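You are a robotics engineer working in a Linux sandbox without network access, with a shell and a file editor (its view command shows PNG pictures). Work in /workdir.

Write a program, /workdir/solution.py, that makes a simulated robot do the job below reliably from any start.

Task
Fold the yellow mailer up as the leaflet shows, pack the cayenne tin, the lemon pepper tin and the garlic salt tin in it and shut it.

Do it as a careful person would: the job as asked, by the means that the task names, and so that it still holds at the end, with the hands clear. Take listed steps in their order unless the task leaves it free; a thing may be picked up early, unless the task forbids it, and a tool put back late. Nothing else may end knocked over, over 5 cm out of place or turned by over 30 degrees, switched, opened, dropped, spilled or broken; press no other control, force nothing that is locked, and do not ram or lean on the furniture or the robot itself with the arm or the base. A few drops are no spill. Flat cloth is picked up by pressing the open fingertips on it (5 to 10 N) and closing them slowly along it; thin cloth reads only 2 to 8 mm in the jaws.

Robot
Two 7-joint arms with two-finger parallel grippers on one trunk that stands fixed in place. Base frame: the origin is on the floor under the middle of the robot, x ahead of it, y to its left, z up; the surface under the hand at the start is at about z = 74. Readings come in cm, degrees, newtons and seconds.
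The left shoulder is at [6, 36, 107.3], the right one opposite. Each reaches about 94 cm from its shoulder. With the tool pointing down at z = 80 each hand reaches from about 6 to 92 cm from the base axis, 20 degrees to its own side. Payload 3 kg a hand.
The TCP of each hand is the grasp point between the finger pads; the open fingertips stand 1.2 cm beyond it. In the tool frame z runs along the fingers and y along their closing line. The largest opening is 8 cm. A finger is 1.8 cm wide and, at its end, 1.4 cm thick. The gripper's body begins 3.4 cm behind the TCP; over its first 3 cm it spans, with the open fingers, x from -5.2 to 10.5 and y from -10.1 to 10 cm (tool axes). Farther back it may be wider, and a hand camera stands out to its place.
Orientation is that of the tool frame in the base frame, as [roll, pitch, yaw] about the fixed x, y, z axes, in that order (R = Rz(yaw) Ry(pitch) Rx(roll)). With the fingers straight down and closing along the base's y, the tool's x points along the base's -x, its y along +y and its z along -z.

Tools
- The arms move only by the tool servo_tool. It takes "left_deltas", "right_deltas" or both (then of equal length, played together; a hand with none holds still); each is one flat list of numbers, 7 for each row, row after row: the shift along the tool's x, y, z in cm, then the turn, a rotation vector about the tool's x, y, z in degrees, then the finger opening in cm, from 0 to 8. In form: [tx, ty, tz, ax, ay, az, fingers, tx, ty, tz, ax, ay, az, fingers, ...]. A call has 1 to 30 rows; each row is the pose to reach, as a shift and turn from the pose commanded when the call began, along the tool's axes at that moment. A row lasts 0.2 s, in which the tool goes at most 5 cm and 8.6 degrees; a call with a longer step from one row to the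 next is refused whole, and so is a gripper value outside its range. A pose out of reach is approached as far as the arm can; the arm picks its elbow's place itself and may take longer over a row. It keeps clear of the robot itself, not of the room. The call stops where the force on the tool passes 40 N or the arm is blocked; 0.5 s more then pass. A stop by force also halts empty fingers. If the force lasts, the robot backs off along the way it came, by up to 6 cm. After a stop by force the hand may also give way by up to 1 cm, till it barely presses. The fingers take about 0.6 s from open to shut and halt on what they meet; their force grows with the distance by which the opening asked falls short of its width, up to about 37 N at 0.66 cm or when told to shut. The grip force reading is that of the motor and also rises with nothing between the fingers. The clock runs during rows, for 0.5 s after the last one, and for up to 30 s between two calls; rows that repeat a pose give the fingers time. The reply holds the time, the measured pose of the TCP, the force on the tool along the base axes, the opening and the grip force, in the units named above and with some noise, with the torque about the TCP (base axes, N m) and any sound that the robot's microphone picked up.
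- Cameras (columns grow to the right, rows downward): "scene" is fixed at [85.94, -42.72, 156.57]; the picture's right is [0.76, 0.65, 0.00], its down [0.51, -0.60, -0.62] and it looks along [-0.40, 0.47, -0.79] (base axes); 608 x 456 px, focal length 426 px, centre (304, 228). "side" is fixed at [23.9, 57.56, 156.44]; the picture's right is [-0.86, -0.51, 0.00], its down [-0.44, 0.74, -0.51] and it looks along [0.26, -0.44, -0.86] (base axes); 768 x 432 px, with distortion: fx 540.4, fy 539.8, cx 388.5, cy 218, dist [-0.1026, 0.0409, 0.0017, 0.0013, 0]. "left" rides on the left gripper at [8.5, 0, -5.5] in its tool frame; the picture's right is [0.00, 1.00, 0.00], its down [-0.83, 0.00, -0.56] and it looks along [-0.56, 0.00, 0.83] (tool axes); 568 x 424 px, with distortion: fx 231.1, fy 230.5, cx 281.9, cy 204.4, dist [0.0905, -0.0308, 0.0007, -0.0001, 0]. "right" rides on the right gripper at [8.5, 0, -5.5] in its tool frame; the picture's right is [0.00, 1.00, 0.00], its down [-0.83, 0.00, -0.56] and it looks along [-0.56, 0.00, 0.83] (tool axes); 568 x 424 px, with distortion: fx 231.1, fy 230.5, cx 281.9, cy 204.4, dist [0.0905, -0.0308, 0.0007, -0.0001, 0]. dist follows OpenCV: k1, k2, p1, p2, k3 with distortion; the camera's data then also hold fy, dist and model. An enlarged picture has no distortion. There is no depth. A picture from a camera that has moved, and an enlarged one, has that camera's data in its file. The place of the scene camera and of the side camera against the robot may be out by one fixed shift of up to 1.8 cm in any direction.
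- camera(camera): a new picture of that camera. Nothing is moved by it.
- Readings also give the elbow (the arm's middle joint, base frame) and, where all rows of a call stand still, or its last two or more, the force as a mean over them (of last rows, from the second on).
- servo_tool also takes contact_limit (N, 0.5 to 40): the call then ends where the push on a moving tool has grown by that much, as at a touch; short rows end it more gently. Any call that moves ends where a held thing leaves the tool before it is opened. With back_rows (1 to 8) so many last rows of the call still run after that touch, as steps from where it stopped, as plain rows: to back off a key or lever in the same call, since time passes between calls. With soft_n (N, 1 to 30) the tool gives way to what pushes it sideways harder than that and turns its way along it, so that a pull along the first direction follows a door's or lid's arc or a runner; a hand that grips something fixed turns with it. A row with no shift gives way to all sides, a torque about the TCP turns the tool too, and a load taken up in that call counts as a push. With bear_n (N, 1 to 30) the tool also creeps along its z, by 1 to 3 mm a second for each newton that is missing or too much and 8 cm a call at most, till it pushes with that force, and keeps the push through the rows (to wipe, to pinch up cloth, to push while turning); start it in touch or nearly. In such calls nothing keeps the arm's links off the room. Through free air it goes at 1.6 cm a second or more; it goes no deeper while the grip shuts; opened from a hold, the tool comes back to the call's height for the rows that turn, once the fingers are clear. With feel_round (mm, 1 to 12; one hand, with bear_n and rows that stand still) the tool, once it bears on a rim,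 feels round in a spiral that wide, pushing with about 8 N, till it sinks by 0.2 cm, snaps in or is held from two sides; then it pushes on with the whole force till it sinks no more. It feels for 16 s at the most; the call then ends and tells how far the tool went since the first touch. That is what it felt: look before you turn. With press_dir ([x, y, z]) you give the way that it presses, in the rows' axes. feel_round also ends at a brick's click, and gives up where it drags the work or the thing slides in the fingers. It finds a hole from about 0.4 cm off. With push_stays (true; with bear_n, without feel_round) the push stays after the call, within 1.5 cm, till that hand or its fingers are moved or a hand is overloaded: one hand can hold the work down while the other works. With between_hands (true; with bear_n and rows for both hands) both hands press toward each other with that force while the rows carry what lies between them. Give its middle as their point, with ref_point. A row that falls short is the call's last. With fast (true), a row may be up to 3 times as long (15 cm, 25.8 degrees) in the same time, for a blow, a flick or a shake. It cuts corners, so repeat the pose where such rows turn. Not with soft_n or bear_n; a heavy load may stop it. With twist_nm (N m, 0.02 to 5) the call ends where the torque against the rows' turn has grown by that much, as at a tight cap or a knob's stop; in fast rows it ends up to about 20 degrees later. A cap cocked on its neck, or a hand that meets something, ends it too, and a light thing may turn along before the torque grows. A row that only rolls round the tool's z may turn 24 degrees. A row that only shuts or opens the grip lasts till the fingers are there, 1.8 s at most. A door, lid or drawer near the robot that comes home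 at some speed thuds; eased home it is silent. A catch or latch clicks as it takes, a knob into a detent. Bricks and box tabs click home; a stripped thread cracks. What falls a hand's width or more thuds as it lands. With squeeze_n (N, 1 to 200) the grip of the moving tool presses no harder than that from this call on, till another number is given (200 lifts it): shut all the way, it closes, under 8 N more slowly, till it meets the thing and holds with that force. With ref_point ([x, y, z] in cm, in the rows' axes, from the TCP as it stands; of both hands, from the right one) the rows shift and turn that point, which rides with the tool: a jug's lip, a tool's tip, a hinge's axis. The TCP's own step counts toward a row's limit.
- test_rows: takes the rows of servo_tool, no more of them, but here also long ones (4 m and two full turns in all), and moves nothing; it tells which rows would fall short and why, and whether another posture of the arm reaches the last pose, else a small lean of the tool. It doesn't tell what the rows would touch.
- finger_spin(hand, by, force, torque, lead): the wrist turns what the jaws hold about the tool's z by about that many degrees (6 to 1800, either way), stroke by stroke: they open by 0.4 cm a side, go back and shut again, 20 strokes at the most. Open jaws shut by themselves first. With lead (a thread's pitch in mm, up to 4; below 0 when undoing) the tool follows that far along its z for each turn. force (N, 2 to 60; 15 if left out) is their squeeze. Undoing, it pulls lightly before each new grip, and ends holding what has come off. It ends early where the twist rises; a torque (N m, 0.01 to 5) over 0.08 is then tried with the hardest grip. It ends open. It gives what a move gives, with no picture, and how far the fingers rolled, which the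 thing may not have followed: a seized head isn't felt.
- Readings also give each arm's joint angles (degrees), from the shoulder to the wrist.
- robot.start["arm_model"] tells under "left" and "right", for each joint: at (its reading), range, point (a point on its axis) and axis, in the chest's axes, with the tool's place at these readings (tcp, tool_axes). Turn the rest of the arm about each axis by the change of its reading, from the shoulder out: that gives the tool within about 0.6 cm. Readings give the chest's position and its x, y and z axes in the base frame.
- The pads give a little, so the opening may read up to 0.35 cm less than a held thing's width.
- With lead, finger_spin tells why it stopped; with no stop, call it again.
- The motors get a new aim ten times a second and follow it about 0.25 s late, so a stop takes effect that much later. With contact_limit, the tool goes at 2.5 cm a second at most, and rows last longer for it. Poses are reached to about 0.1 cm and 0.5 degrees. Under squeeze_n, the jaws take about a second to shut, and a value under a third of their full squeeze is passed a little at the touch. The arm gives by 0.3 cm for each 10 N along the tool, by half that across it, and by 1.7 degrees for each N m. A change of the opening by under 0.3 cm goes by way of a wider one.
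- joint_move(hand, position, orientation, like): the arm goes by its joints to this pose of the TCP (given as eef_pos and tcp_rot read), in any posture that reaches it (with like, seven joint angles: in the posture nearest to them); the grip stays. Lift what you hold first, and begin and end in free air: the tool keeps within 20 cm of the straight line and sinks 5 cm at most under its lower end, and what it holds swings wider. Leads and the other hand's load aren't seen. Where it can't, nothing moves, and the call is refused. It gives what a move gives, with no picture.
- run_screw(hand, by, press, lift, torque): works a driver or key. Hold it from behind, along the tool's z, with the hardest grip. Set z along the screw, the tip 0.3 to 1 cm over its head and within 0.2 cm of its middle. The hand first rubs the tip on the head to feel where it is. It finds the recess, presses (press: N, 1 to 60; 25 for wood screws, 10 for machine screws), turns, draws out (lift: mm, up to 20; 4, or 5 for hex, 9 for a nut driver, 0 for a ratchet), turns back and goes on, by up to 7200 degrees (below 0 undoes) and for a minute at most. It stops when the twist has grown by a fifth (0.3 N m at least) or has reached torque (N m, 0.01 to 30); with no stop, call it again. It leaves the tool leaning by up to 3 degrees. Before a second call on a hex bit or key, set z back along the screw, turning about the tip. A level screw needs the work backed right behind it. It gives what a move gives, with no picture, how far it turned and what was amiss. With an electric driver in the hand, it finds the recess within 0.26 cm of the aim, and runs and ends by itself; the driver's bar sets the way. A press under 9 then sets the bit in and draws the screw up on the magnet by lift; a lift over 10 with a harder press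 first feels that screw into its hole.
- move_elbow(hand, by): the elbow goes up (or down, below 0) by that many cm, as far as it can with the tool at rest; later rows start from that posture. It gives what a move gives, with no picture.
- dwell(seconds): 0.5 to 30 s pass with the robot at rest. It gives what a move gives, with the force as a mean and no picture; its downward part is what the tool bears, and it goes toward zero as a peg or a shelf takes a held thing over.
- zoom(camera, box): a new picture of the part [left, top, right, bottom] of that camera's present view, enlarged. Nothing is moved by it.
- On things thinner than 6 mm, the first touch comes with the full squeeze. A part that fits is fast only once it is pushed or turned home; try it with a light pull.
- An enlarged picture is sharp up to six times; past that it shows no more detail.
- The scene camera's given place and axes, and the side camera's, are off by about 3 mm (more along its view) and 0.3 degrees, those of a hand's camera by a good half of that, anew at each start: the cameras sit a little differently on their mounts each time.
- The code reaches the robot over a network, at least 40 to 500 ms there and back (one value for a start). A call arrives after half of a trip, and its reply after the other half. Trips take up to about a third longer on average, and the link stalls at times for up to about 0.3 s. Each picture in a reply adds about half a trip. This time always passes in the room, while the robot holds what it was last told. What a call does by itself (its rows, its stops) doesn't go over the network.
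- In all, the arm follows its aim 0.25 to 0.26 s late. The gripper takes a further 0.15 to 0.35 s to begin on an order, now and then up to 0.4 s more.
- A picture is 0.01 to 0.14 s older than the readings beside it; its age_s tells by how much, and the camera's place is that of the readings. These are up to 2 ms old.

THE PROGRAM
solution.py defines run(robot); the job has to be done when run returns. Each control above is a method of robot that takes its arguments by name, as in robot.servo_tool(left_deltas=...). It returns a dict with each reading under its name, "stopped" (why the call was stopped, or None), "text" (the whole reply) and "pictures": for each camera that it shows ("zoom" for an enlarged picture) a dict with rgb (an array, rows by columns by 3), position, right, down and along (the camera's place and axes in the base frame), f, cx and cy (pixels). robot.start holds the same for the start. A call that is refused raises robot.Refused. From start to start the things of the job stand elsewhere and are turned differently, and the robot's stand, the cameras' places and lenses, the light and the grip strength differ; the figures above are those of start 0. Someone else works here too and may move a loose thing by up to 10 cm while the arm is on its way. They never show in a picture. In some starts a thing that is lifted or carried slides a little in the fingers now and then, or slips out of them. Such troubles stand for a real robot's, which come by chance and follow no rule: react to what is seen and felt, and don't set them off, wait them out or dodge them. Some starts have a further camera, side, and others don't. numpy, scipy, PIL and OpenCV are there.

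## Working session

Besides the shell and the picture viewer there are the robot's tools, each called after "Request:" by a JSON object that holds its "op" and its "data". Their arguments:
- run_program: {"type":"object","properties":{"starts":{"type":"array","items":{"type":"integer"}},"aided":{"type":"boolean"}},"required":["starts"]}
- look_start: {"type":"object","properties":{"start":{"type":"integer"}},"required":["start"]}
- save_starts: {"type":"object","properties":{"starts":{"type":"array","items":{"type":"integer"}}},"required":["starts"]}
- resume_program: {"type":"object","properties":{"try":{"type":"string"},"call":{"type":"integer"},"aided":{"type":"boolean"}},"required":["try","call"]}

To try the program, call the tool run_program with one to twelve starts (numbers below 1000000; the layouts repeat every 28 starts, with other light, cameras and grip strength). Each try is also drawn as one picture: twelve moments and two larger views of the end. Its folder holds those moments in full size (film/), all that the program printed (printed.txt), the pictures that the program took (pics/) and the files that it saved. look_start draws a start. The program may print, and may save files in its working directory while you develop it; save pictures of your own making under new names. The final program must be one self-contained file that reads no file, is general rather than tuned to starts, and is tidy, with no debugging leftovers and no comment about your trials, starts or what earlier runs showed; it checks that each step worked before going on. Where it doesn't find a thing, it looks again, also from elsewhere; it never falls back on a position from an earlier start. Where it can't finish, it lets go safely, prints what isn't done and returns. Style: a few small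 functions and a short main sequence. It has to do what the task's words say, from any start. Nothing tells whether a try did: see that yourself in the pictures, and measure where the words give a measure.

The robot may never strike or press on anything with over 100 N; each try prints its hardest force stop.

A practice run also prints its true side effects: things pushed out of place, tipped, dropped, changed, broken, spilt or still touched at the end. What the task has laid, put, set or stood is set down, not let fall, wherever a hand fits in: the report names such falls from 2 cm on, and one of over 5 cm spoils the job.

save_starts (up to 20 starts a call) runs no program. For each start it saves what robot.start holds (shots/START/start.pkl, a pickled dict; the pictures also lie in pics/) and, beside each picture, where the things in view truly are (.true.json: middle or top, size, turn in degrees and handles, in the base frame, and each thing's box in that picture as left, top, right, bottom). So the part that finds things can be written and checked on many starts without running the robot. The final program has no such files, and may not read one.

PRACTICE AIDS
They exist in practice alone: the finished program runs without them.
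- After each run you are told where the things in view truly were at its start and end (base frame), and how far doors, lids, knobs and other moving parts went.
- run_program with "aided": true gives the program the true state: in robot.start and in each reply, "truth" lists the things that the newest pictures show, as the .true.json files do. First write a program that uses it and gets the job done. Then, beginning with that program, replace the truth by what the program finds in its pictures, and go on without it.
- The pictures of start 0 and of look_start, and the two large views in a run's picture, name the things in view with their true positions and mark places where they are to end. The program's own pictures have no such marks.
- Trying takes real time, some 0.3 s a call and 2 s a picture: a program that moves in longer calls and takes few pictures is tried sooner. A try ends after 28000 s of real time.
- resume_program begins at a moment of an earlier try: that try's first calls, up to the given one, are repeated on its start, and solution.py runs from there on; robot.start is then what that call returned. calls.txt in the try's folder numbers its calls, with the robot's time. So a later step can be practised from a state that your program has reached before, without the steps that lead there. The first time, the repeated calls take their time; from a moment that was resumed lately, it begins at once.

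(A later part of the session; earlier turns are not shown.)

```bash
cd /workdir; ls -R runs/003_start9 | head -60; head -c 2500 runs/003_start9/printed.txt; cat runs/003_start9/calls.txt; python3 -c "
from PIL import Image
import glob
fs=sorted(glob.glob('runs/003_start9/pics/*zoom*.png'))
for f in fs: print(f,Image.open(f).size)
"
```

```text
runs/003_start9:
calls.txt
film
film.png
pics
printed.txt
solution.py

runs/003_start9/film:
00_0s.png
01_0s.png
02_0s.png
03_1s.png
04_1s.png
05_1s.png
06_1s.png
07_1s.png
08_1s.png
09_4s.png
10_4s.png
11_4s.png

runs/003_start9/pics:
000_left.json
000_left.png
000_right.json
000_right.png
000_scene.json
000_scene.png
000_side.json
000_side.png
002_scene.json
002_scene.png
003_zoom.json
003_zoom.png
004_zoom.json
004_zoom.png
005_zoom.json
005_zoom.png
006_zoom.json
006_zoom.png
007_zoom.json
007_zoom.png
008_zoom.json
008_zoom.png
009_zoom.json
009_zoom.png
010_zoom.json
010_zoom.png
011_zoom.json
011_zoom.png
012_left.json
012_left.png
['Refused', '_answer', '_n', 'start']
time: 1.1
left_eef_pos: [52.05, 17.94, 104.02]
left_tcp_rot: [179.9, 0.1, -179.9]
left_force: [0.1, -0.2, 0.8]
left_moment: [0.0, 0.02, -0.01]
left_grip_width: 7.99
left_finger_force: 0.1
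left_joint angles: [13.4, -7.1, 7.9, 131.6, 1.1, 55.4, 20.7]
left_elbow: [10.2, 33.81, 139.83]
right_eef_pos: [53.14, -24.05, 100.57]
right_tcp_rot: [180.0, 0.0, -179.9]
right_force: [-0.5, 0.6, 0.6]
right_moment: [-0.02, -0.01, 0.02]
right_grip_width: 8.0
right_finger_force: 0.1
right_joint angles: [8.8, -5.8, 5.4, 135.6, 0.7, 50.1, 13.6]
right_elbow: [10.95, -34.55, 139.37]
chest position: [-0.01, -0.01, 107.3]
chest axes: [[1.0, 0.0, 0.0], [0.0, 1.0, 0.0], [0.0, 0.0, 1.0]]
taken dict_keys(['stopped', 'text', 'taken', 'truth', 'pictures']) dict_keys(['left'])
[{'name': 'yellow mailer', 'centre': [51.6, 18.2, 74.1], 'size': [19.6, 10.3, 0.3], 'yaw': 68.0, 'tilt': 0, 'foot_top_z': [74.0, 74.3]}, {'name': 'cayenne tin', 'centre': [57.6, -26.4, 75.6], 'size': [7.8, 4.9, 1.6], 'yaw': 40.0, 'tilt': 0, 'foot_top_z': [74.8, 76.4]}, {'name': 'yellow mailer inside', 'top': [51.3, 18.4, 74.3], 'size': [15.2, 7.6], 'yaw': 68.0}, {'name': 'lemon pepper tin', 'centre': [52.4, -19.7, 75.6], 'size': [7.8, 4.9, 1.6], 'yaw': 35.0, 'tilt': 0, 'foot_top_z': [74.8, 76.4]}, {'name': 'garlic salt tin', 'centre': [47.3, -12.9, 75.6], 'size': [7.8, 4.9, 1.6], 'yaw': 41.0, 'tilt': 0, 'foot_top_z': [74.8, 76.4]}, {'name': 'small teal board', 'centre': [52.4, -19.7, 74.4], 'size': [12.0, 26.0, 0.8], 'yaw': 37.0, 'tilt': 0, 'foot_top_z': [74.0, 74.8]}, {'name': 'yellow mailer front wall', 'centre': [59.1, 15.2, 74.1], 'moves': 'turns', 'axis': [-0.38, -0.92, 0.0], 'pivot': [56.4, 16.3, 74.1], 'now': 0.0, 'shut_open': [90.0, 0.0]}, {'name': 'yellow mailer back wall', 'centre': [44.1, 21.3, 74.1], 'moves': 'turns', 'axis': [0.38, 0.92, 0.0], 'pivot': [46.9, 20.2, 74.1], 'now': -0.0, 'shut_open': [90.0, 0.0]}, {'name': 'yellow mailer left outer wall', 'centre': [46.8, 6.4, 74.1], 'moves': 'turns', 'axis':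 [-0.92, 0.38, 0.0], 'pivot': [47.9, 9.1, 74.1], 'now': -0.0, 'shut_open': [90.0, 0.0]}, {'name': 'yellow mailer right outer wall', 'centre': [56.5, 30.1, 74.1], 'moves': 'turns', 'axis': [0.92, -0.38, 0.0], 'pivot': [55.4, 27.3, 74.1], 'now': -0.0, 'shut_open': [90.0, 0.0]}, {'name': 'yellow mailer left front ear', 'centre': [54.5, 4.3, 74.1], 'handles': [[53.5, 2.9, 74.1]], 'moves': 'turns', 'axis': [-0.92, 0.38, 0.0], 'pivot': [55.6, 6.3, 74.1], 'now': -0.0, 's1 1.1 s joint_move
2 1.2 s camera
3 1.5 s zoom
4 1.7 s zoom
5 1.9 s zoom
6 2.2 s zoom
7 2.4 s zoom
8 2.6 s zoom
9 2.9 s zoom
10 3.1 s zoom
11 3.3 s zoom
12 3.6 s camera
runs/003_start9/pics/003_zoom.png (608, 456)
runs/003_start9/pics/004_zoom.png (608, 456)
runs/003_start9/pics/005_zoom.png (608, 456)
runs/003_start9/pics/006_zoom.png (608, 456)
runs/003_start9/pics/007_zoom.png (608, 456)
runs/003_start9/pics/008_zoom.png (608, 456)
runs/003_start9/pics/009_zoom.png (608, 456)
runs/003_start9/pics/010_zoom.png (608, 456)
runs/003_start9/pics/011_zoom.png (608, 456)
```

```bash
cd /workdir; cat > mont.py <<'E'
import sys
from PIL import Image, ImageDraw
out=sys.argv[1]; cols=int(sys.argv[2]); sc=float(sys.argv[3]); fs=sys.argv[4:]
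ims=[Image.open(f).convert('RGB') for f in fs]
w=int(max(i.size[0] for i in ims)*sc); h=int(max(i.size[1] for i in ims)*sc)
rows=(len(ims)+cols-1)//cols
im=Image.new('RGB',(w*cols,h*rows))
for j,i in enumerate(ims):
    i=i.resize((int(i.size[0]*sc),int(i.size[1]*sc)),Image.LANCZOS)
    ImageDraw.Draw(i).text((3,3),fs[j].split('/')[-1],fill=(255,0,255))
    im.paste(i,((j%cols)*w,(j//cols)*h))
im.save(out,quality=90)
E
python3 mont.py pics/a.jpg 3 1 runs/003_start9/pics/0*zoom.png
```

```text
(no output)
```

View /workdir/pics/a.jpg

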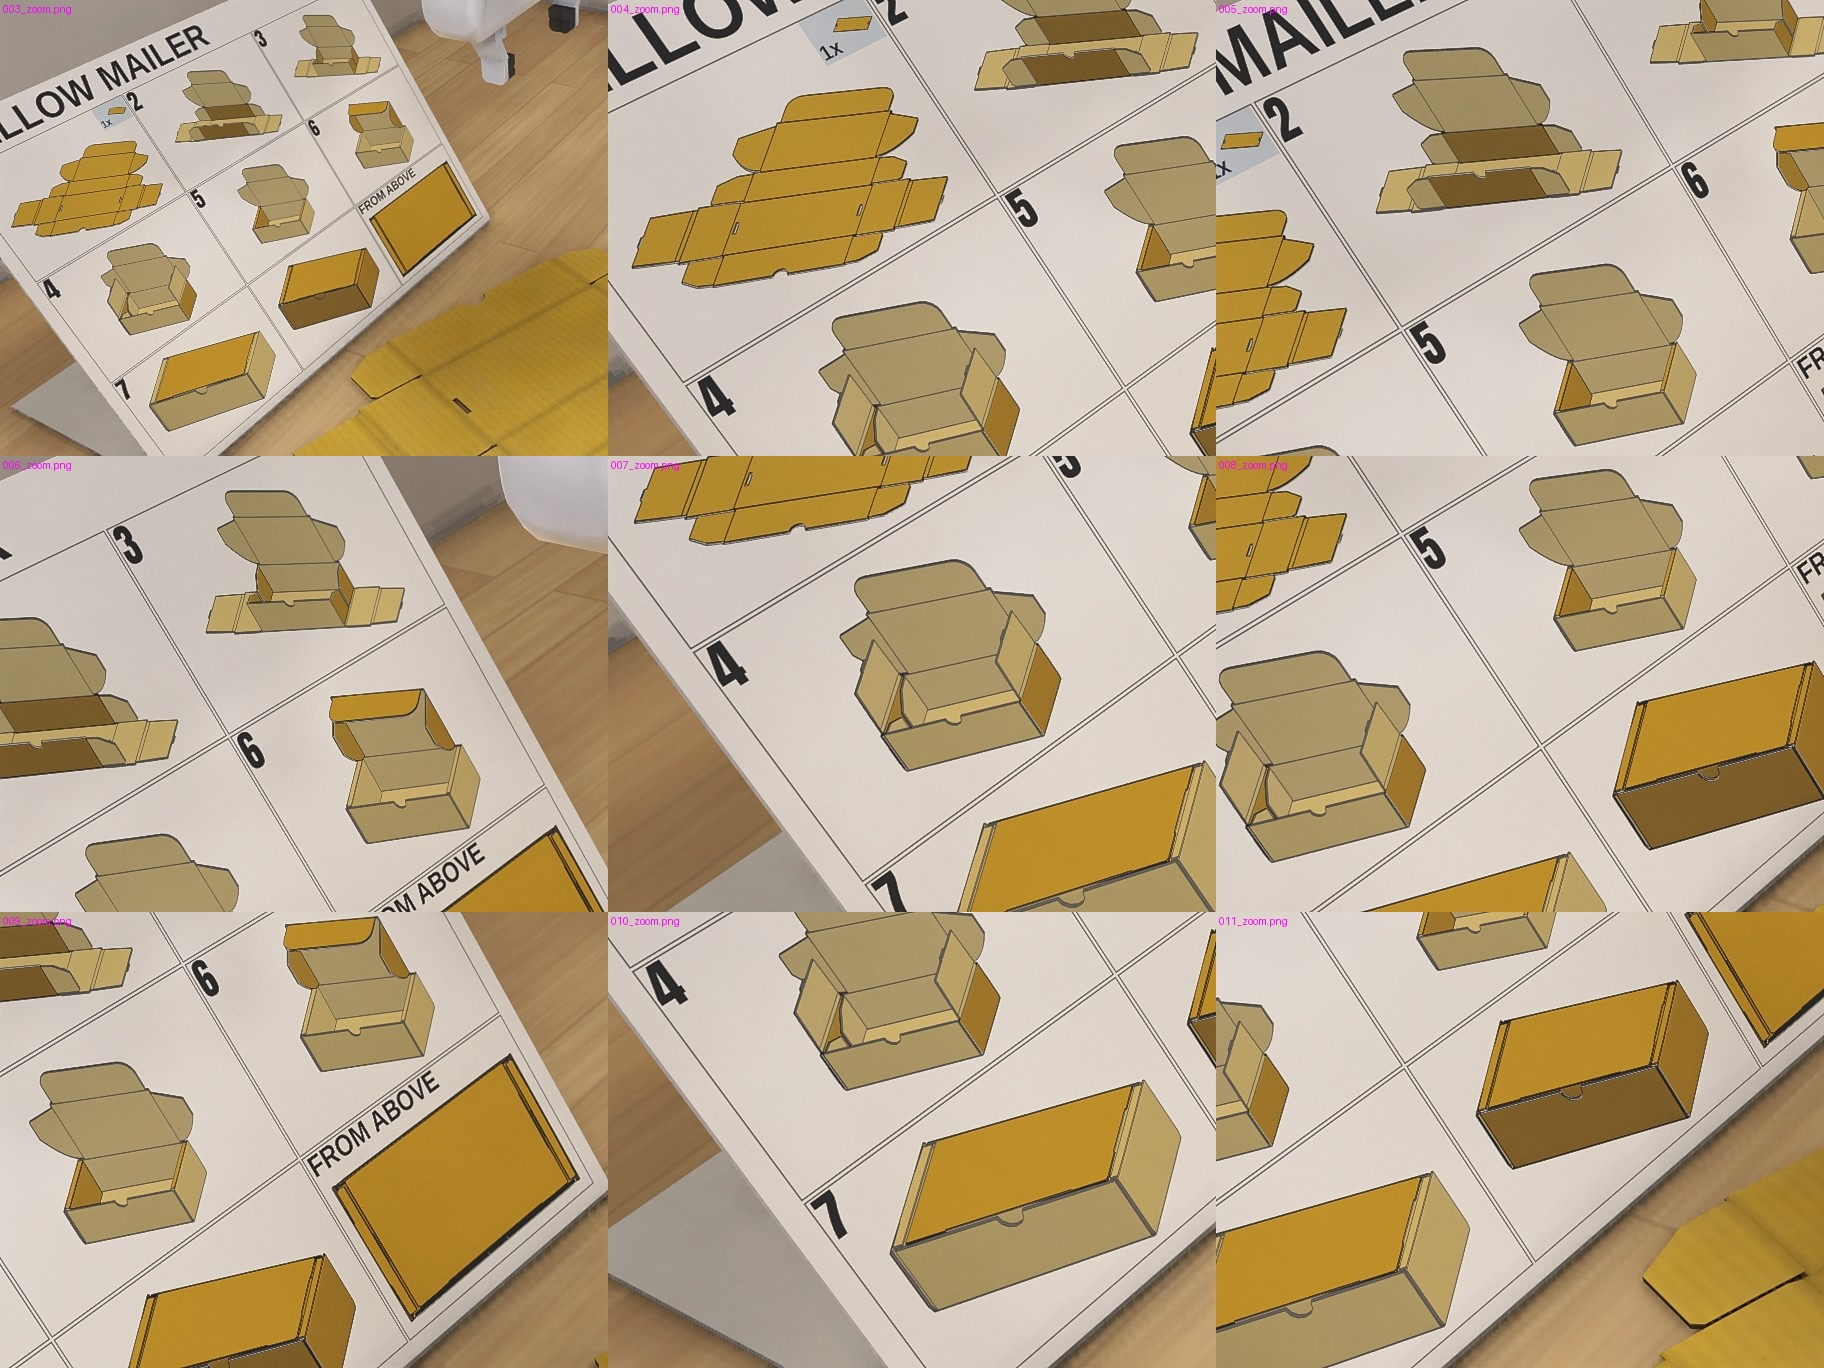

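```bash
cd /workdir; cat > geo.py <<'E'
import pickle,json,glob,numpy as np,collections
acc=collections.defaultdict(lambda: collections.defaultdict(list))
poses={}
for i in range(28):
    th={}
    for f in glob.glob(f'shots/{i}/pics/*.true.json'):
        for t in json.load(open(f))['things']: th[t['name']]=t
    m=th['yellow mailer']; a=np.radians(m['yaw']); R=np.array([[np.cos(a),-np.sin(a),0],[np.sin(a),np.cos(a),0],[0,0,1]]); c=np.array(m['centre'])
    for n,t in th.items():
        if 'mailer' in n and 'leaflet' not in n:
            for k in ('centre','pivot','top'):
                if k in t: acc[n][k].append(R.T@(np.array(t[k])-c))
            if 'handles' in t: acc[n]['h'].append(R.T@(np.array(t['handles'][0])-c))
            if 'axis' in t: acc[n]['axis'].append(R.T@np.array(t['axis']))
for n in sorted(acc):
    print(n.replace('yellow mailer',''),{k:np.round(np.mean(v,0),2).tolist() for k,v in acc[n].items()})
E
python3 geo.py
cat > solution.py <<'E'
import numpy as np, pickle
from scipy.spatial.transform import Rotation as Ro
def run(robot):
    # camera looking straight down over the blank
    R=Ro.from_euler('xyz',[180,0,180],degrees=True)*Ro.from_euler('y',34,degrees=True)
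    e=R.as_euler('xyz',degrees=True)
    for cam in ([46,20,108],):
        p=np.array(cam)-R.apply([8.5,0,-5.5])
        r=robot.joint_move(hand='left',position=list(p),orientation=list(e))
        print(r['text'])
        r=robot.camera(camera='left')
        for y in (20,120,220):
            for x in (90,220,350):
                robot.zoom(camera='left',box=[x,y,x+142,y+106])
E
```

```text
 {'centre': [0.0, 0.0, 0.0]}
 back wall {'centre': [-0.01, 8.12, 0.0], 'pivot': [-0.0, 5.16, 0.0], 'axis': [1.0, 0.0, 0.0]}
 front wall {'centre': [0.02, -8.07, 0.0], 'pivot': [0.01, -5.14, -0.01], 'axis': [-1.0, -0.0, 0.0]}
 inside {'top': [0.01, 0.4, 0.19]}
 left back ear {'centre': [-11.74, 7.95, 0.0], 'pivot': [-9.49, 8.18, 0.0], 'h': [-13.44, 7.59, 0.0], 'axis': [-0.0, 1.0, 0.0]}
 left front ear {'centre': [-11.74, -7.96, 0.0], 'pivot': [-9.47, -8.17, 0.0], 'h': [-13.44, -7.56, 0.0], 'axis': [-0.0, 1.0, 0.0]}
 left inner wall {'centre': [-19.28, -0.02, 0.0], 'pivot': [-16.42, -0.01, 0.0], 'h': [-21.41, -0.03, 0.0], 'axis': [-0.0, 1.0, 0.0]}
 left lid wing {'centre': [-10.86, 16.06, 0.0], 'pivot': [-8.72, 15.89, 0.0], 'h': [-12.91, 17.08, 0.0], 'axis': [-0.0, 1.0, 0.0]}
 left outer wall {'centre': [-12.81, 0.01, 0.0], 'pivot': [-9.82, 0.0, 0.0], 'axis': [-0.0, 1.0, 0.0]}
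 left wall top {'centre': [-16.07, -0.02, 0.0], 'pivot': [-15.74, -0.02, 0.0], 'axis': [-0.0, 1.0, 0.0]}
 lid {'centre': [0.0, 16.06, 0.0], 'pivot': [-0.0, 11.06, 0.0], 'axis': [1.0, 0.0, 0.0]}
 right back ear {'centre': [11.76, 7.96, 0.0], 'pivot': [9.5, 8.18, 0.0], 'h': [13.44, 7.57, 0.0], 'axis': [0.0, -1.0, 0.0]}
 right front ear {'centre': [11.76, -7.98, 0.0], 'pivot': [9.49, -8.19, 0.0], 'h': [13.44, -7.58, 0.0], 'axis': [0.0, -1.0, 0.0]}
 right inner wall {'centre': [19.29, 0.01, -0.01], 'pivot': [16.42, 0.0, 0.0], 'h': [21.4, 0.0, -0.01], 'axis': [-0.0, -1.0, 0.0]}
 right lid wing {'centre': [10.84, 16.07, 0.0], 'pivot': [8.7, 15.88, 0.0], 'h': [12.9, 17.08, 0.0], 'axis': [0.0, -1.0, 0.0]}
 right outer wall {'centre': [12.81, -0.01, 0.0], 'pivot': [9.84, -0.01, 0.0], 'axis': [-0.0, -1.0, 0.0]}
 right wall top {'centre': [16.09, -0.01, 0.0], 'pivot': [15.74, -0.01, 0.0], 'axis': [-0.0, -1.0, 0.0]}
 tuck flap {'centre': [-0.01, 23.64, 0.0], 'pivot': [-0.02, 21.02, 0.0], 'h': [-0.02, 25.43, -0.01], 'axis': [1.0, 0.0, 0.0]}
```

Request:
{"op": "run_program", "data": {"starts": [12]}}

```text
start 12: the program ran to its end; ended at 2 s after 11 calls; force stops 0; side effects: none; picture: runs/004_start12/film.png
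truly, at the start (base frame, cm): yellow mailer middle [50.3, 18.9, 74.1], turned -89.0 degrees; cayenne tin middle [80.7, -22.1, 75.6], turned 90.0 degrees; yellow mailer inside top [50.7, 18.9, 74.3], turned -89.0 degrees; lemon pepper tin middle [72.2, -21.7, 75.6], turned 85.0 degrees; garlic salt tin middle [63.7, -21.3, 75.6], turned 91.0 degrees; small teal board middle [72.2, -21.7, 74.4], turned 87.0 degrees; yellow mailer back wall middle [58.5, 19.0, 74.1], turned to -0.0 degrees (shut 90.0, open 0.0); yellow mailer lid middle [66.4, 19.1, 74.1], turned to -0.0 degrees (shut 90.0, open 0.0); yellow mailer right back ear middle [58.5, 7.3, 74.1], turned to 0.0 degrees (shut 90.0, open 0.0); yellow mailer left back ear middle [58.1, 30.7, 74.1], turned to 0.0 degrees (shut 90.0, open 0.0); yellow mailer right lid wing middle [66.6, 8.3, 74.1], turned to 0.0 degrees (shut 90.0, open 0.0); yellow mailer left lid wing middle [66.2, 30.0, 74.1], turned to 0.0 degrees (shut 90.0, open 0.0); yellow mailer right outer wall middle [50.6, 6.1, 74.1], turned to -0.0 degrees (shut 90.0, open 0.0); yellow mailer left outer wall middle [50.1, 31.7, 74.1], turned to -0.0 degrees (shut 90.0, open 0.0); yellow mailer tuck flap middle [74.0, 19.3, 74.1], turned to -0.0 degrees (shut 90.0, open 0.0); yellow mailer front wall middle [42.3, 18.7, 74.1], turned to 0.0 degrees (shut 90.0, open 0.0)
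truly, at the end (base frame, cm): yellow mailer middle [50.3, 18.9, 74.1], turned -89.0 degrees; cayenne tin middle [80.7, -22.1, 75.6], turned 90.0 degrees; yellow mailer inside top [50.7, 18.9, 74.3], turned -89.0 degrees; lemon pepper tin middle [72.2, -21.7, 75.6], turned 85.0 degrees; garlic salt tin middle [63.7, -21.3, 75.6], turned 91.0 degrees; yellow mailer front wall middle [42.3, 18.7, 74.1], turned to 0.0 degrees (shut 90.0, open 0.0); yellow mailer back wall middle [58.5, 19.0, 74.1], turned to -0.0 degrees (shut 90.0, open 0.0); yellow mailer left outer wall middle [50.1, 31.7, 74.1], turned to -0.0 degrees (shut 90.0, open 0.0); yellow mailer left front ear middle [42.2, 30.5, 74.1], turned to -0.0 degrees (shut 90.0, open 0.0); yellow mailer left back ear middle [58.1, 30.7, 74.1], turned to 0.0 degrees (shut 90.0, open 0.0); yellow mailer right outer wall middle [50.6, 6.1, 74.1], turned to -0.0 degrees (shut 90.0, open 0.0); yellow mailer left wall top middle [50.1, 35.0, 74.1], turned to -0.0 degrees (shut 90.0, open 0.0); yellow mailer right front ear middle [42.6, 7.0, 74.1], turned to -0.0 degrees (shut 90.0, open 0.0); yellow mailer right back ear middle [58.5, 7.3, 74.1], turned to 0.0 degrees (shut 90.0, open 0.0); yellow mailer lid middle [66.4, 19.1, 74.1], turned to -0.0 degrees (shut 90.0, open 0.0); yellow mailer right wall top middle [50.6, 2.8, 74.1], turned to -0.0 degrees (shut 90.0, open 0.0)
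truly, parts that move: yellow mailer back wall turns from 90 (shut) to 0 (open) degrees: -0 at the start, -0 to -0 on the way, -0 at the end; yellow mailer lid turns from 90 (shut) to 0 (open) degrees: -0 at the start, -0 to -0 on the way, -0 at the end; yellow mailer right back ear turns from 90 (shut) to 0 (open) degrees: 0 at the start, 0 to 0 on the way, 0 at the end; yellow mailer left back ear turns from 90 (shut) to 0 (open) degrees: 0 at the start, 0 to 0 on the way, 0 at the end; yellow mailer right lid wing turns from 90 (shut) to 0 (open) degrees: 0 at the start, 0 to 0 on the way, 0 at the end; yellow mailer left lid wing turns from 90 (shut) to 0 (open) degrees: 0 at the start, 0 to 0 on the way, 0 at the end; yellow mailer right outer wall turns from 90 (shut) to 0 (open) degrees: -0 at the start, -0 to -0 on the way, -0 at the end; yellow mailer left outer wall turns from 90 (shut) to 0 (open) degrees: -0 at the start, -0 to -0 on the way, -0 at the end
time: 1.4
left_eef_pos: [49.93, 19.99, 98.76]
left_tcp_rot: [179.9, -33.9, -179.9]
left_force: [-0.2, 0.3, -0.2]
left_moment: [0.0, 0.02, 0.0]
left_grip_width: 8.0
left_finger_force: 0.0
left_joint angles: [11.0, 11.6, 5.5, 114.5, 8.1, 86.7, 13.9]
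left_elbow: [20.21, 32.58, 136.69]
right_eef_pos: [60.23, -30.37, 101.49]
right_tcp_rot: [180.0, 0.0, 180.0]
right_force: [0.8, 0.0, -0.1]
right_moment: [-0.01, -0.03, 0.02]
right_grip_width: 8.01
right_finger_force: 0.0
right_joint angles: [4.6, 3.1, 1.4, 123.4, -0.1, 53.4, 6.0]
right_elbow: [15.8, -35.25, 138.52]
chest position: [0.0, -0.01, 107.31]
chest axes: [[1.0, 0.0, -0.0001], [0.0, 1.0, 0.0001], [0.0001, -0.0001, 1.0]]
```

```bash
cd /workdir; cat runs/004_start12/pics/003_zoom.json; cat > ortho.py <<'E'
import numpy as np, cv2, json, glob
def load(f):
    c=json.load(open(f.replace('.png','.json'))); c['rgb']=cv2.imread(f)[:,:,::-1].copy(); return c
def proj(c,P):
    d=P-np.array(c['position']); z=d@np.array(c['along']); x=d@np.array(c['right'])/z; y=d@np.array(c['down'])/z
    if 'dist' in c:
        k1,k2,p1,p2,k3=c['dist']; r2=x*x+y*y; k=1+k1*r2+k2*r2*r2
        x,y=x*k+2*p1*x*y+p2*(r2+2*x*x), y*k+p1*(r2+2*y*y)+2*p2*x*y
    return c['cx']+c['f']*x, c['cy']+c.get('fy',c['f'])*y
if __name__=='__main__':
    S=36
    u,v=np.meshgrid(np.arange(-24*S,24*S)/S, -np.arange(-28*S,13*S)/S)
    a=np.radians(-89); P=np.stack([50.3+u*np.cos(a)-v*np.sin(a),18.9+u*np.sin(a)+v*np.cos(a),0*u+74.28],-1)
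    out=np.zeros(u.shape+(3,),np.uint8)
    for f in ['runs/004_start12/pics/002_left.png']+sorted(glob.glob('runs/004_start12/pics/*zoom.png')):
        c=load(f); x,y=proj(c,P); h,w=c['rgb'].shape[:2]
        im=cv2.remap(c['rgb'],x.astype('f4'),y.astype('f4'),cv2.INTER_LINEAR); ok=(x>1)&(y>1)&(x<w-2)&(y<h-2); out[ok]=im[ok]
    for k in range(-24,25,2):
        cv2.putText(out,str(k),((k+24)*S-6,12),0,0.4,(255,255,255)); 
        for j in range(-12,29,2): cv2.circle(out,((k+24)*S,(28-j)*S),1,(0,0,255),-1)
    for j in range(-12,29,2): cv2.putText(out,str(j),(2,(28-j)*S+4),0,0.4,(255,255,255))
    cv2.imwrite('pics/a.jpg',out[:,:,::-1])
E
python3 ortho.py
```

```text
{"position": [46.02, 19.98, 108.07], "right": [-0.0012, 1.0, 0.0022], "down": [1.0, 0.0012, 0.0053], "along": [0.0053, 0.0022, -1.0], "f": 952.0, "cx": 758.9, "cy": 730.1, "age_s": 0.023}
```

View /workdir/pics/a.jpg

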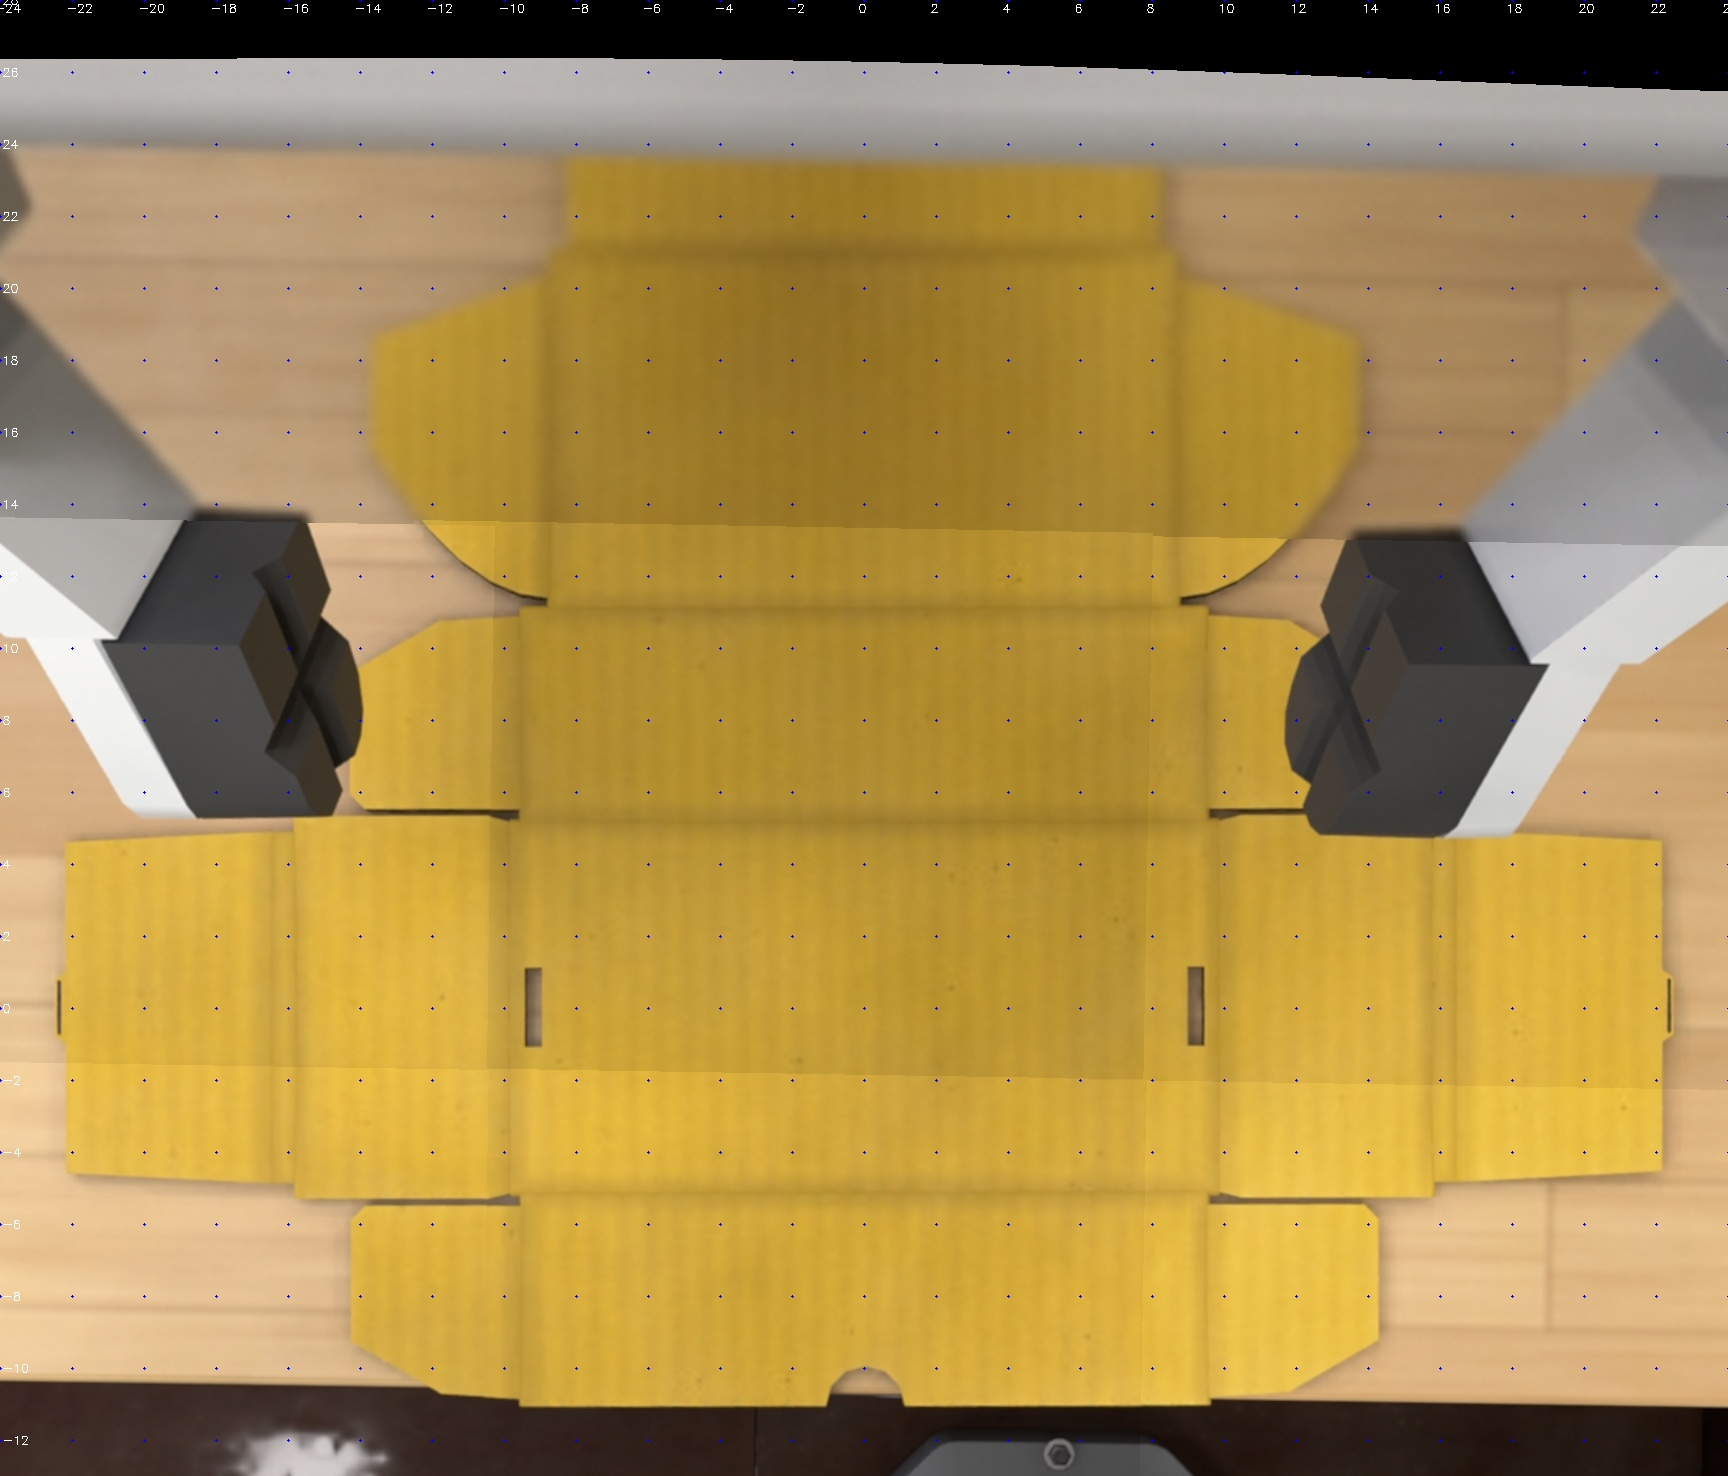

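```bash
cd /workdir; cat > lib0.py <<'E'
import numpy as np, cv2, time
from scipy.spatial.transform import Rotation as Ro
A=np.array
def unit(v): v=A(v,float); return v/np.linalg.norm(v)
def rot(ax,deg): return Ro.from_rotvec(unit(ax)*np.radians(deg)).as_matrix()
X,Y,Z=np.eye(3)
def down(camdir):
    x=unit([camdir[0],camdir[1],0]); z=-Z; return np.stack([x,np.cross(z,x),z],1)
def proj(c,P):
    d=A(P,float)-c['position']; z=d@c['along']; x=d@c['right']/z; y=d@c['down']/z
    if 'dist' in c:
        k1,k2,p1,p2,k3=c['dist']; r2=x*x+y*y; k=1+k1*r2+k2*r2*r2
        x,y=x*k+2*p1*x*y+p2*(r2+2*x*x), y*k+p1*(r2+2*y*y)+2*p2*x*y
    return c['cx']+c['f']*x, c['cy']+c.get('fy',c['f'])*y
class Bot:
    """poses are (tip, R, opening) in the mailer frame"""
    def __init__(s,robot):
        s.r=robot; s.last=robot.start; s.o=np.zeros(3); s.M=np.eye(3); s.cmd={}; s.cams={k:v for k,v in robot.start['pictures'].items()}
        if 'left_eef_pos' not in s.last: s.last=robot.dwell(seconds=0.5)
        for h in ('left','right'): s.sync(h); s.cmd[h][2]=float(np.clip(s.last[h+'_grip_width'],0,8))
    def frame(s,x,y,yaw,z=74.0): s.o=A([x,y,z]); s.M=rot(Z,yaw)
    def meas(s,h):
        R=Ro.from_euler('xyz',s.last[h+'_tcp_rot'],degrees=True).as_matrix(); return A(s.last[h+'_eef_pos']),R
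    def sync(s,h):
        p,R=s.meas(h); s.cmd[h]=[p,R,s.cmd[h][2] if h in s.cmd else 8.0]
    def pose(s,h):
        p,R,g=s.cmd[h]; return s.M.T@(p+1.2*R[:,2]-s.o), s.M.T@R, g
    def tip(s,h):
        p,R=s.meas(h); return s.M.T@(p+1.2*R[:,2]-s.o)
    def force(s,h): return s.M.T@A(s.last[h+'_force'])
    def go(s,left=None,right=None,step=4.0,turn=8.0,hold=0,tag='',**kw):
        paths={h:w for h,w in (('left',left),('right',right)) if w is not None}
        paths={h:([w] if isinstance(w,tuple) else list(w)) for h,w in paths.items()}
        n=max(len(w) for w in paths.values()); rows={h:[] for h in paths}; cur={h:list(s.cmd[h]) for h in paths}
        for i in range(n):
            tg={};k=1
            for h,w in paths.items():
                t,R,g=(tuple(w[min(i,len(w)-1)])+(None,None))[:3]
                R=cur[h][1] if R is None else s.M@R; g=cur[h][2] if g is None else g
                t=s.o+s.M@A(t,float); rv=Ro.from_matrix(R@cur[h][1].T).as_rotvec(); t0=cur[h][0]+1.2*cur[h][1][:,2]
                tg[h]=(t0,t,rv,g); k=max(k,int(np.ceil(np.linalg.norm(t-t0)/step-1e-6)),int(np.ceil(np.degrees(np.linalg.norm(rv))/turn-1e-6)))
            for h,(t0,t,rv,g) in tg.items():
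                for j in range(1,k+1):
                    R=Ro.from_rotvec(rv*j/k).as_matrix()@cur[h][1]; rows[h].append([t0+(t-t0)*j/k-1.2*R[:,2],R,g])
                cur[h]=rows[h][-1]
        for h in rows: rows[h]+= [rows[h][-1]]*hold
        m=len(rows[h])
        for a in range(0,m,30):
            args={}
            for h in rows:
                p0,R0,_=s.cmd[h]
                args[h+'_deltas']=[float(x) for p,R,g in rows[h][a:a+30] for x in (*(R0.T@(p-p0)),*Ro.from_matrix(R0.T@R).as_rotvec(degrees=True),g)]
            s.last=s.r.servo_tool(**args,**kw)
            for h in rows: s.cmd[h]=list(rows[h][a:a+30][-1])
            if s.last['stopped'] or 'bear_n' in kw or 'soft_n' in kw:
                for h in rows: s.sync(h)
            if s.last['stopped']: break
        s.say(tag,list(rows))
        return s.last['stopped']
    def say(s,tag,hs=('left','right')):
        extra=[l for l in s.last['text'].split('\n') if not l.startswith(('left_','right_','chest','time'))]
        print(f"[{s.r._n}] {tag} t={s.last['time']}",*[f"{h[0].upper()} tip{np.round(s.tip(h),2)} cmd{np.round(s.pose(h)[0],2)} F{np.round(s.force(h),1)} g{s.last[h+'_grip_width']}" for h in hs],*extra)
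    def dwell(s,t=0.5,tag='dwell'):
        s.last=s.r.dwell(seconds=t); s.say(tag)
    def snap(s,cam='scene',at=(0,3,3),half=20,tag=''):
        c=s.cams[cam]; P=s.o+s.M@A(at,float); x,y=proj(c,P); w=half*c['f']/((P-c['position'])@c['along']); H,W=c['rgb'].shape[:2]; h=w*H/W
        x=np.clip(x,w,W-w); y=np.clip(y,h,H-h)
        r=s.r.zoom(camera=cam,box=[int(x-w),int(y-h),int(x+w),int(y+h)])
        s.angles(r,tag); return r
    def angles(s,r,tag=''):
        o=[]
        for t in r.get('truth') or []:
            if 'now' in t: o.append(''.join(w[0] for w in t['name'].split()[2:])+('' if 'wing' not in t['name'] else 'g')+'=%.0f'%t['now'])
            if t['name']=='yellow mailer': o.append(f"M{t['centre']},{t['yaw']},{t['tilt']}")
        print(f'   [{s.r._n}] {tag}',*sorted(o))
E
cat > mk.sh <<'E'
#!/bin/bash
cat /workdir/lib0.py - > /workdir/solution.py
E
chmod +x mk.sh
./mk.sh <<'E'
def run(robot):
    b=Bot(robot); b.frame(50.3,18.9,-89)
    RL=down([0,-1,0]); 
    b.go(left=((-3,0,10),RL,0),right=((30,0,15),RL,0),tag='above')
    print(b.last.keys(), b.last['pictures'].keys())
    b.go(left=((-3,0,1.5),),tag='near')
    b.go(left=((-3,0,-1),),step=0.2,contact_limit=4,tag='touch')
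    print(b.last['text'])
    b.dwell()
    b.go(right=((25,0,1.5),down([0,-1,0])),tag='near')
    b.go(right=((25,0,-1),),step=0.2,contact_limit=4,tag='touch')
    b.dwell()
    b.go(left=(b.pose('left')[0]-0.3*Z,),hold=2,tag='press')
    b.snap(half=30); b.snap('side',half=30)
    robot.camera(camera='right')
E
```

```text
(no output)
```

Request:
{"op": "run_program", "data": {"starts": [12], "aided": true}}

```text
start 12: the program ran to its end; ended at 13 s after 11 calls; force stops 0; side effects: fry mailer is still touched; picture: runs/005_start12/film.png
truly, at the start (base frame, cm): yellow mailer middle [50.3, 18.9, 74.1], turned -89.0 degrees; cayenne tin middle [80.7, -22.1, 75.6], turned 90.0 degrees; yellow mailer inside top [50.7, 18.9, 74.3], turned -89.0 degrees; lemon pepper tin middle [72.2, -21.7, 75.6], turned 85.0 degrees; garlic salt tin middle [63.7, -21.3, 75.6], turned 91.0 degrees; small teal board middle [72.2, -21.7, 74.4], turned 87.0 degrees; yellow mailer back wall middle [58.5, 19.0, 74.1], turned to -0.0 degrees (shut 90.0, open 0.0); yellow mailer lid middle [66.4, 19.1, 74.1], turned to -0.0 degrees (shut 90.0, open 0.0); yellow mailer right back ear middle [58.5, 7.3, 74.1], turned to 0.0 degrees (shut 90.0, open 0.0); yellow mailer left back ear middle [58.1, 30.7, 74.1], turned to 0.0 degrees (shut 90.0, open 0.0); yellow mailer right lid wing middle [66.6, 8.3, 74.1], turned to 0.0 degrees (shut 90.0, open 0.0); yellow mailer left lid wing middle [66.2, 30.0, 74.1], turned to 0.0 degrees (shut 90.0, open 0.0); yellow mailer right outer wall middle [50.6, 6.1, 74.1], turned to -0.0 degrees (shut 90.0, open 0.0); yellow mailer left outer wall middle [50.1, 31.7, 74.1], turned to -0.0 degrees (shut 90.0, open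 0.0); yellow mailer tuck flap middle [74.0, 19.3, 74.1], turned to -0.0 degrees (shut 90.0, open 0.0); yellow mailer front wall middle [42.3, 18.7, 74.1], turned to 0.0 degrees (shut 90.0, open 0.0)
truly, at the end (base frame, cm): yellow mailer middle [50.4, 18.9, 74.1], turned -89.0 degrees; cayenne tin middle [80.7, -22.1, 75.6], turned 90.0 degrees; yellow mailer inside top [50.8, 18.9, 74.3], turned -89.0 degrees; lemon pepper tin middle [72.2, -21.7, 75.6], turned 85.0 degrees; garlic salt tin middle [63.7, -21.3, 75.6], turned 91.0 degrees; yellow mailer right inner wall middle [50.7, -0.4, 74.2], turned to -0.0 degrees (shut 90.0, open 0.0); yellow mailer front wall middle [42.3, 18.7, 74.2], turned to 0.0 degrees (shut 90.0, open 0.0); yellow mailer right wall top middle [50.7, 2.8, 74.2], turned to -0.0 degrees (shut 90.0, open 0.0); yellow mailer back wall middle [58.5, 19.0, 74.1], turned to 0.0 degrees (shut 90.0, open 0.0); yellow mailer left outer wall middle [50.2, 31.7, 74.2], turned to 0.0 degrees (shut 90.0, open 0.0); yellow mailer left front ear middle [42.3, 30.5, 74.2], turned to 0.0 degrees (shut 90.0, open 0.0); yellow mailer left back ear middle [58.2, 30.7, 74.2], turned to 0.0 degrees (shut 90.0, open 0.0); yellow mailer right outer wall middle [50.6, 6.1, 74.1], turned to 0.0 degrees (shut 90.0, open 0.0); yellow mailer left wall top middle [50.1, 34.9, 74.2], turned to -0.0 degrees (shut 90.0, open 0.0); yellow mailer right front ear middle [42.6, 7.0, 74.2], turned to 0.0 degrees (shut 90.0, open 0.0); yellow mailer right back ear middle [58.6, 7.2, 74.2], turned to 0.0 degrees (shut 90.0, open 0.0)
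truly, parts that move: yellow mailer back wall turns from 90 (shut) to 0 (open) degrees: -0 at the start, -0 to -0 on the way, 0 at the end; yellow mailer lid turns from 90 (shut) to 0 (open) degrees: -0 at the start, -0 to -0 on the way, -0 at the end; yellow mailer right back ear turns from 90 (shut) to 0 (open) degrees: 0 at the start, 0 to 0 on the way, 0 at the end; yellow mailer left back ear turns from 90 (shut) to 0 (open) degrees: 0 at the start, 0 to 0 on the way, 0 at the end; yellow mailer right lid wing turns from 90 (shut) to 0 (open) degrees: 0 at the start, 0 to 0 on the way, 0 at the end; yellow mailer left lid wing turns from 90 (shut) to 0 (open) degrees: 0 at the start, 0 to 0 on the way, 0 at the end; yellow mailer right outer wall turns from 90 (shut) to 0 (open) degrees: -0 at the start, -0 to -0 on the way, 0 at the end; yellow mailer left outer wall turns from 90 (shut) to 0 (open) degrees: -0 at the start, -0 to -0 on the way, 0 at the end
ct_keys([])
[3] near t=3.4 L tip[-2.96  0.03  1.46] cmd[-3.  -0.   1.5] F[ 0.5 -1.3 -0.5] g0.0 left joints allow a turn about the tool's z of: [270.0, -150.0]
[4] touch t=5.6 L tip[-3.06 -0.03  0.32] cmd[-3.06 -0.03  0.32] F[-0.3 -0.9  1.2] g0.0 left joints allow a turn about the tool's z of: [270.0, -150.0] stopped in row 8 (left hand): the force on the tool changed by as much as was asked; the commanded pose now lies on the row's line, as far along as the tool got
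time: 5.6
left_eef_pos: [50.21, 21.96, 75.52]
left_tcp_rot: [179.9, 0.1, -179.0]
left_force: [-0.9, 0.3, 1.2]
left_moment: [0.02, 0.01, 0.0]
left_grip_width: 0.0
left_finger_force: 23.2
left_joint angles: [14.2, 26.3, 2.4, 141.5, -5.5, 12.2, 22.8]
left_elbow: [26.62, 30.52, 132.5]
right_eef_pos: [50.84, -11.02, 90.26]
right_tcp_rot: [-179.9, 0.2, -179.0]
right_force: [0.3, -0.5, 0.2]
right_moment: [0.01, -0.02, 0.01]
right_grip_width: 0.01
right_finger_force: 25.3
right_joint angles: [17.4, 9.5, 11.6, 134.7, -3.5, 35.9, 30.6]
right_elbow: [17.96, -30.73, 137.22]
left joints allow a turn about the tool's z of: [270.0, -150.0]
chest position: [-0.01, -0.0, 107.31]
chest axes: [[1.0, 0.0, 0.0], [0.0, 1.0, 0.0], [0.0, 0.0, 1.0]]
stopped in row 8 (left hand): the force on the tool changed by as much as was asked; the commanded pose now lies on the row's line, as far along as the tool got
[5] dwell t=6.6 L tip[-3.06 -0.03  0.32] cmd[-3.06 -0.03  0.32] F[-0.6 -0.6 -0.4] g0.0 R tip[29.93  0.03 15.06] cmd[30.  0. 15.] F[-0.1 -0.2  0.2] g0.01
[6] near t=8.0 R tip[24.91  0.1   1.62] cmd[25.   0.   1.5] F[0.2 1.4 0.8] g0.01 right joints allow a turn about the tool's z of: [130.0, -280.0]
[7] touch t=10.6 R tip[24.89  0.11  0.03] cmd[24.89  0.11  0.03] F[0.6 0.2 0.8] g0.01 right joints allow a turn about the tool's z of: [130.0, -280.0] stopped in row 10 (right hand): the force on the tool changed by as much as was asked; the commanded pose now lies on the row's line, as far along as the tool got
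[8] dwell t=11.6 L tip[-3.05 -0.02  0.32] cmd[-3.06 -0.03  0.32] F[-0.  -0.5 -0.3] g0.0 R tip[24.89  0.11  0.03] cmd[24.89  0.11  0.03] F[-0.1 -0.1 -0.1] g0.01
[9] press t=12.8 L tip[-3.05 -0.02  0.31] cmd[-3.06 -0.03  0.02] F[-1.9 -2.9  7.7] g0.0 left joints allow a turn about the tool's z of: [270.0, -150.0]
   [10]  M[50.4, 18.9, 74.1],-89.0,0 bw=0 fw=0 lbe=0 lfe=0 low=0 lwt=-0 rbe=0 rfe=0 riw=-0 row=0 rwt=-0
   [11]  M[50.4, 18.9, 74.1],-89.0,0 bw=0 fw=0 lbe=0 lfe=0 low=0 lwt=-0 rbe=0 rfe=0 riw=-0 row=0 rwt=-0
```

```bash
cd /workdir; head -8 runs/005_start12/printed.txt; python3 mont.py pics/a.jpg 2 1.2 runs/005_start12/pics/01*.png runs/005_start12/film/11*
```

```text
[2] above t=2.2 L tip[-3.03  0.04 10.03] cmd[-3. -0. 10.] F[-0.4 -0.4 -0.1] g0.0 R tip[2.990e+01 2.000e-02 1.506e+01] cmd[30.  0. 15.] F[-0.5 -0.7 -0.1] g0.01 left joints allow a turn about the tool's z of: [270.0, -100.0] right joints allow a turn about the tool's z of: [90.0, -280.0]
dict_keys(['stopped', 'text', 'time', 'left_eef_pos', 'left_tcp_rot', 'left_force', 'left_moment', 'left_grip_width', 'left_finger_force', 'left_joint angles', 'left_elbow', 'right_eef_pos', 'right_tcp_rot', 'right_force', 'right_moment', 'right_grip_width', 'right_finger_force', 'right_joint angles', 'right_elbow', "left joints allow a turn about the tool's z of", "right joints allow a turn about the tool's z of", 'chest position', 'chest axes', 'truth', 'pictures']) dict_keys([])
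[3] near t=3.4 L tip[-2.96  0.03  1.46] cmd[-3.  -0.   1.5] F[ 0.5 -1.3 -0.5] g0.0 left joints allow a turn about the tool's z of: [270.0, -150.0]
[4] touch t=5.6 L tip[-3.06 -0.03  0.32] cmd[-3.06 -0.03  0.32] F[-0.3 -0.9  1.2] g0.0 left joints allow a turn about the tool's z of: [270.0, -150.0] stopped in row 8 (left hand): the force on the tool changed by as much as was asked; the commanded pose now lies on the row's line, as far along as the tool got
time: 5.6
left_eef_pos: [50.21, 21.96, 75.52]
left_tcp_rot: [179.9, 0.1, -179.0]
left_force: [-0.9, 0.3, 1.2]
```

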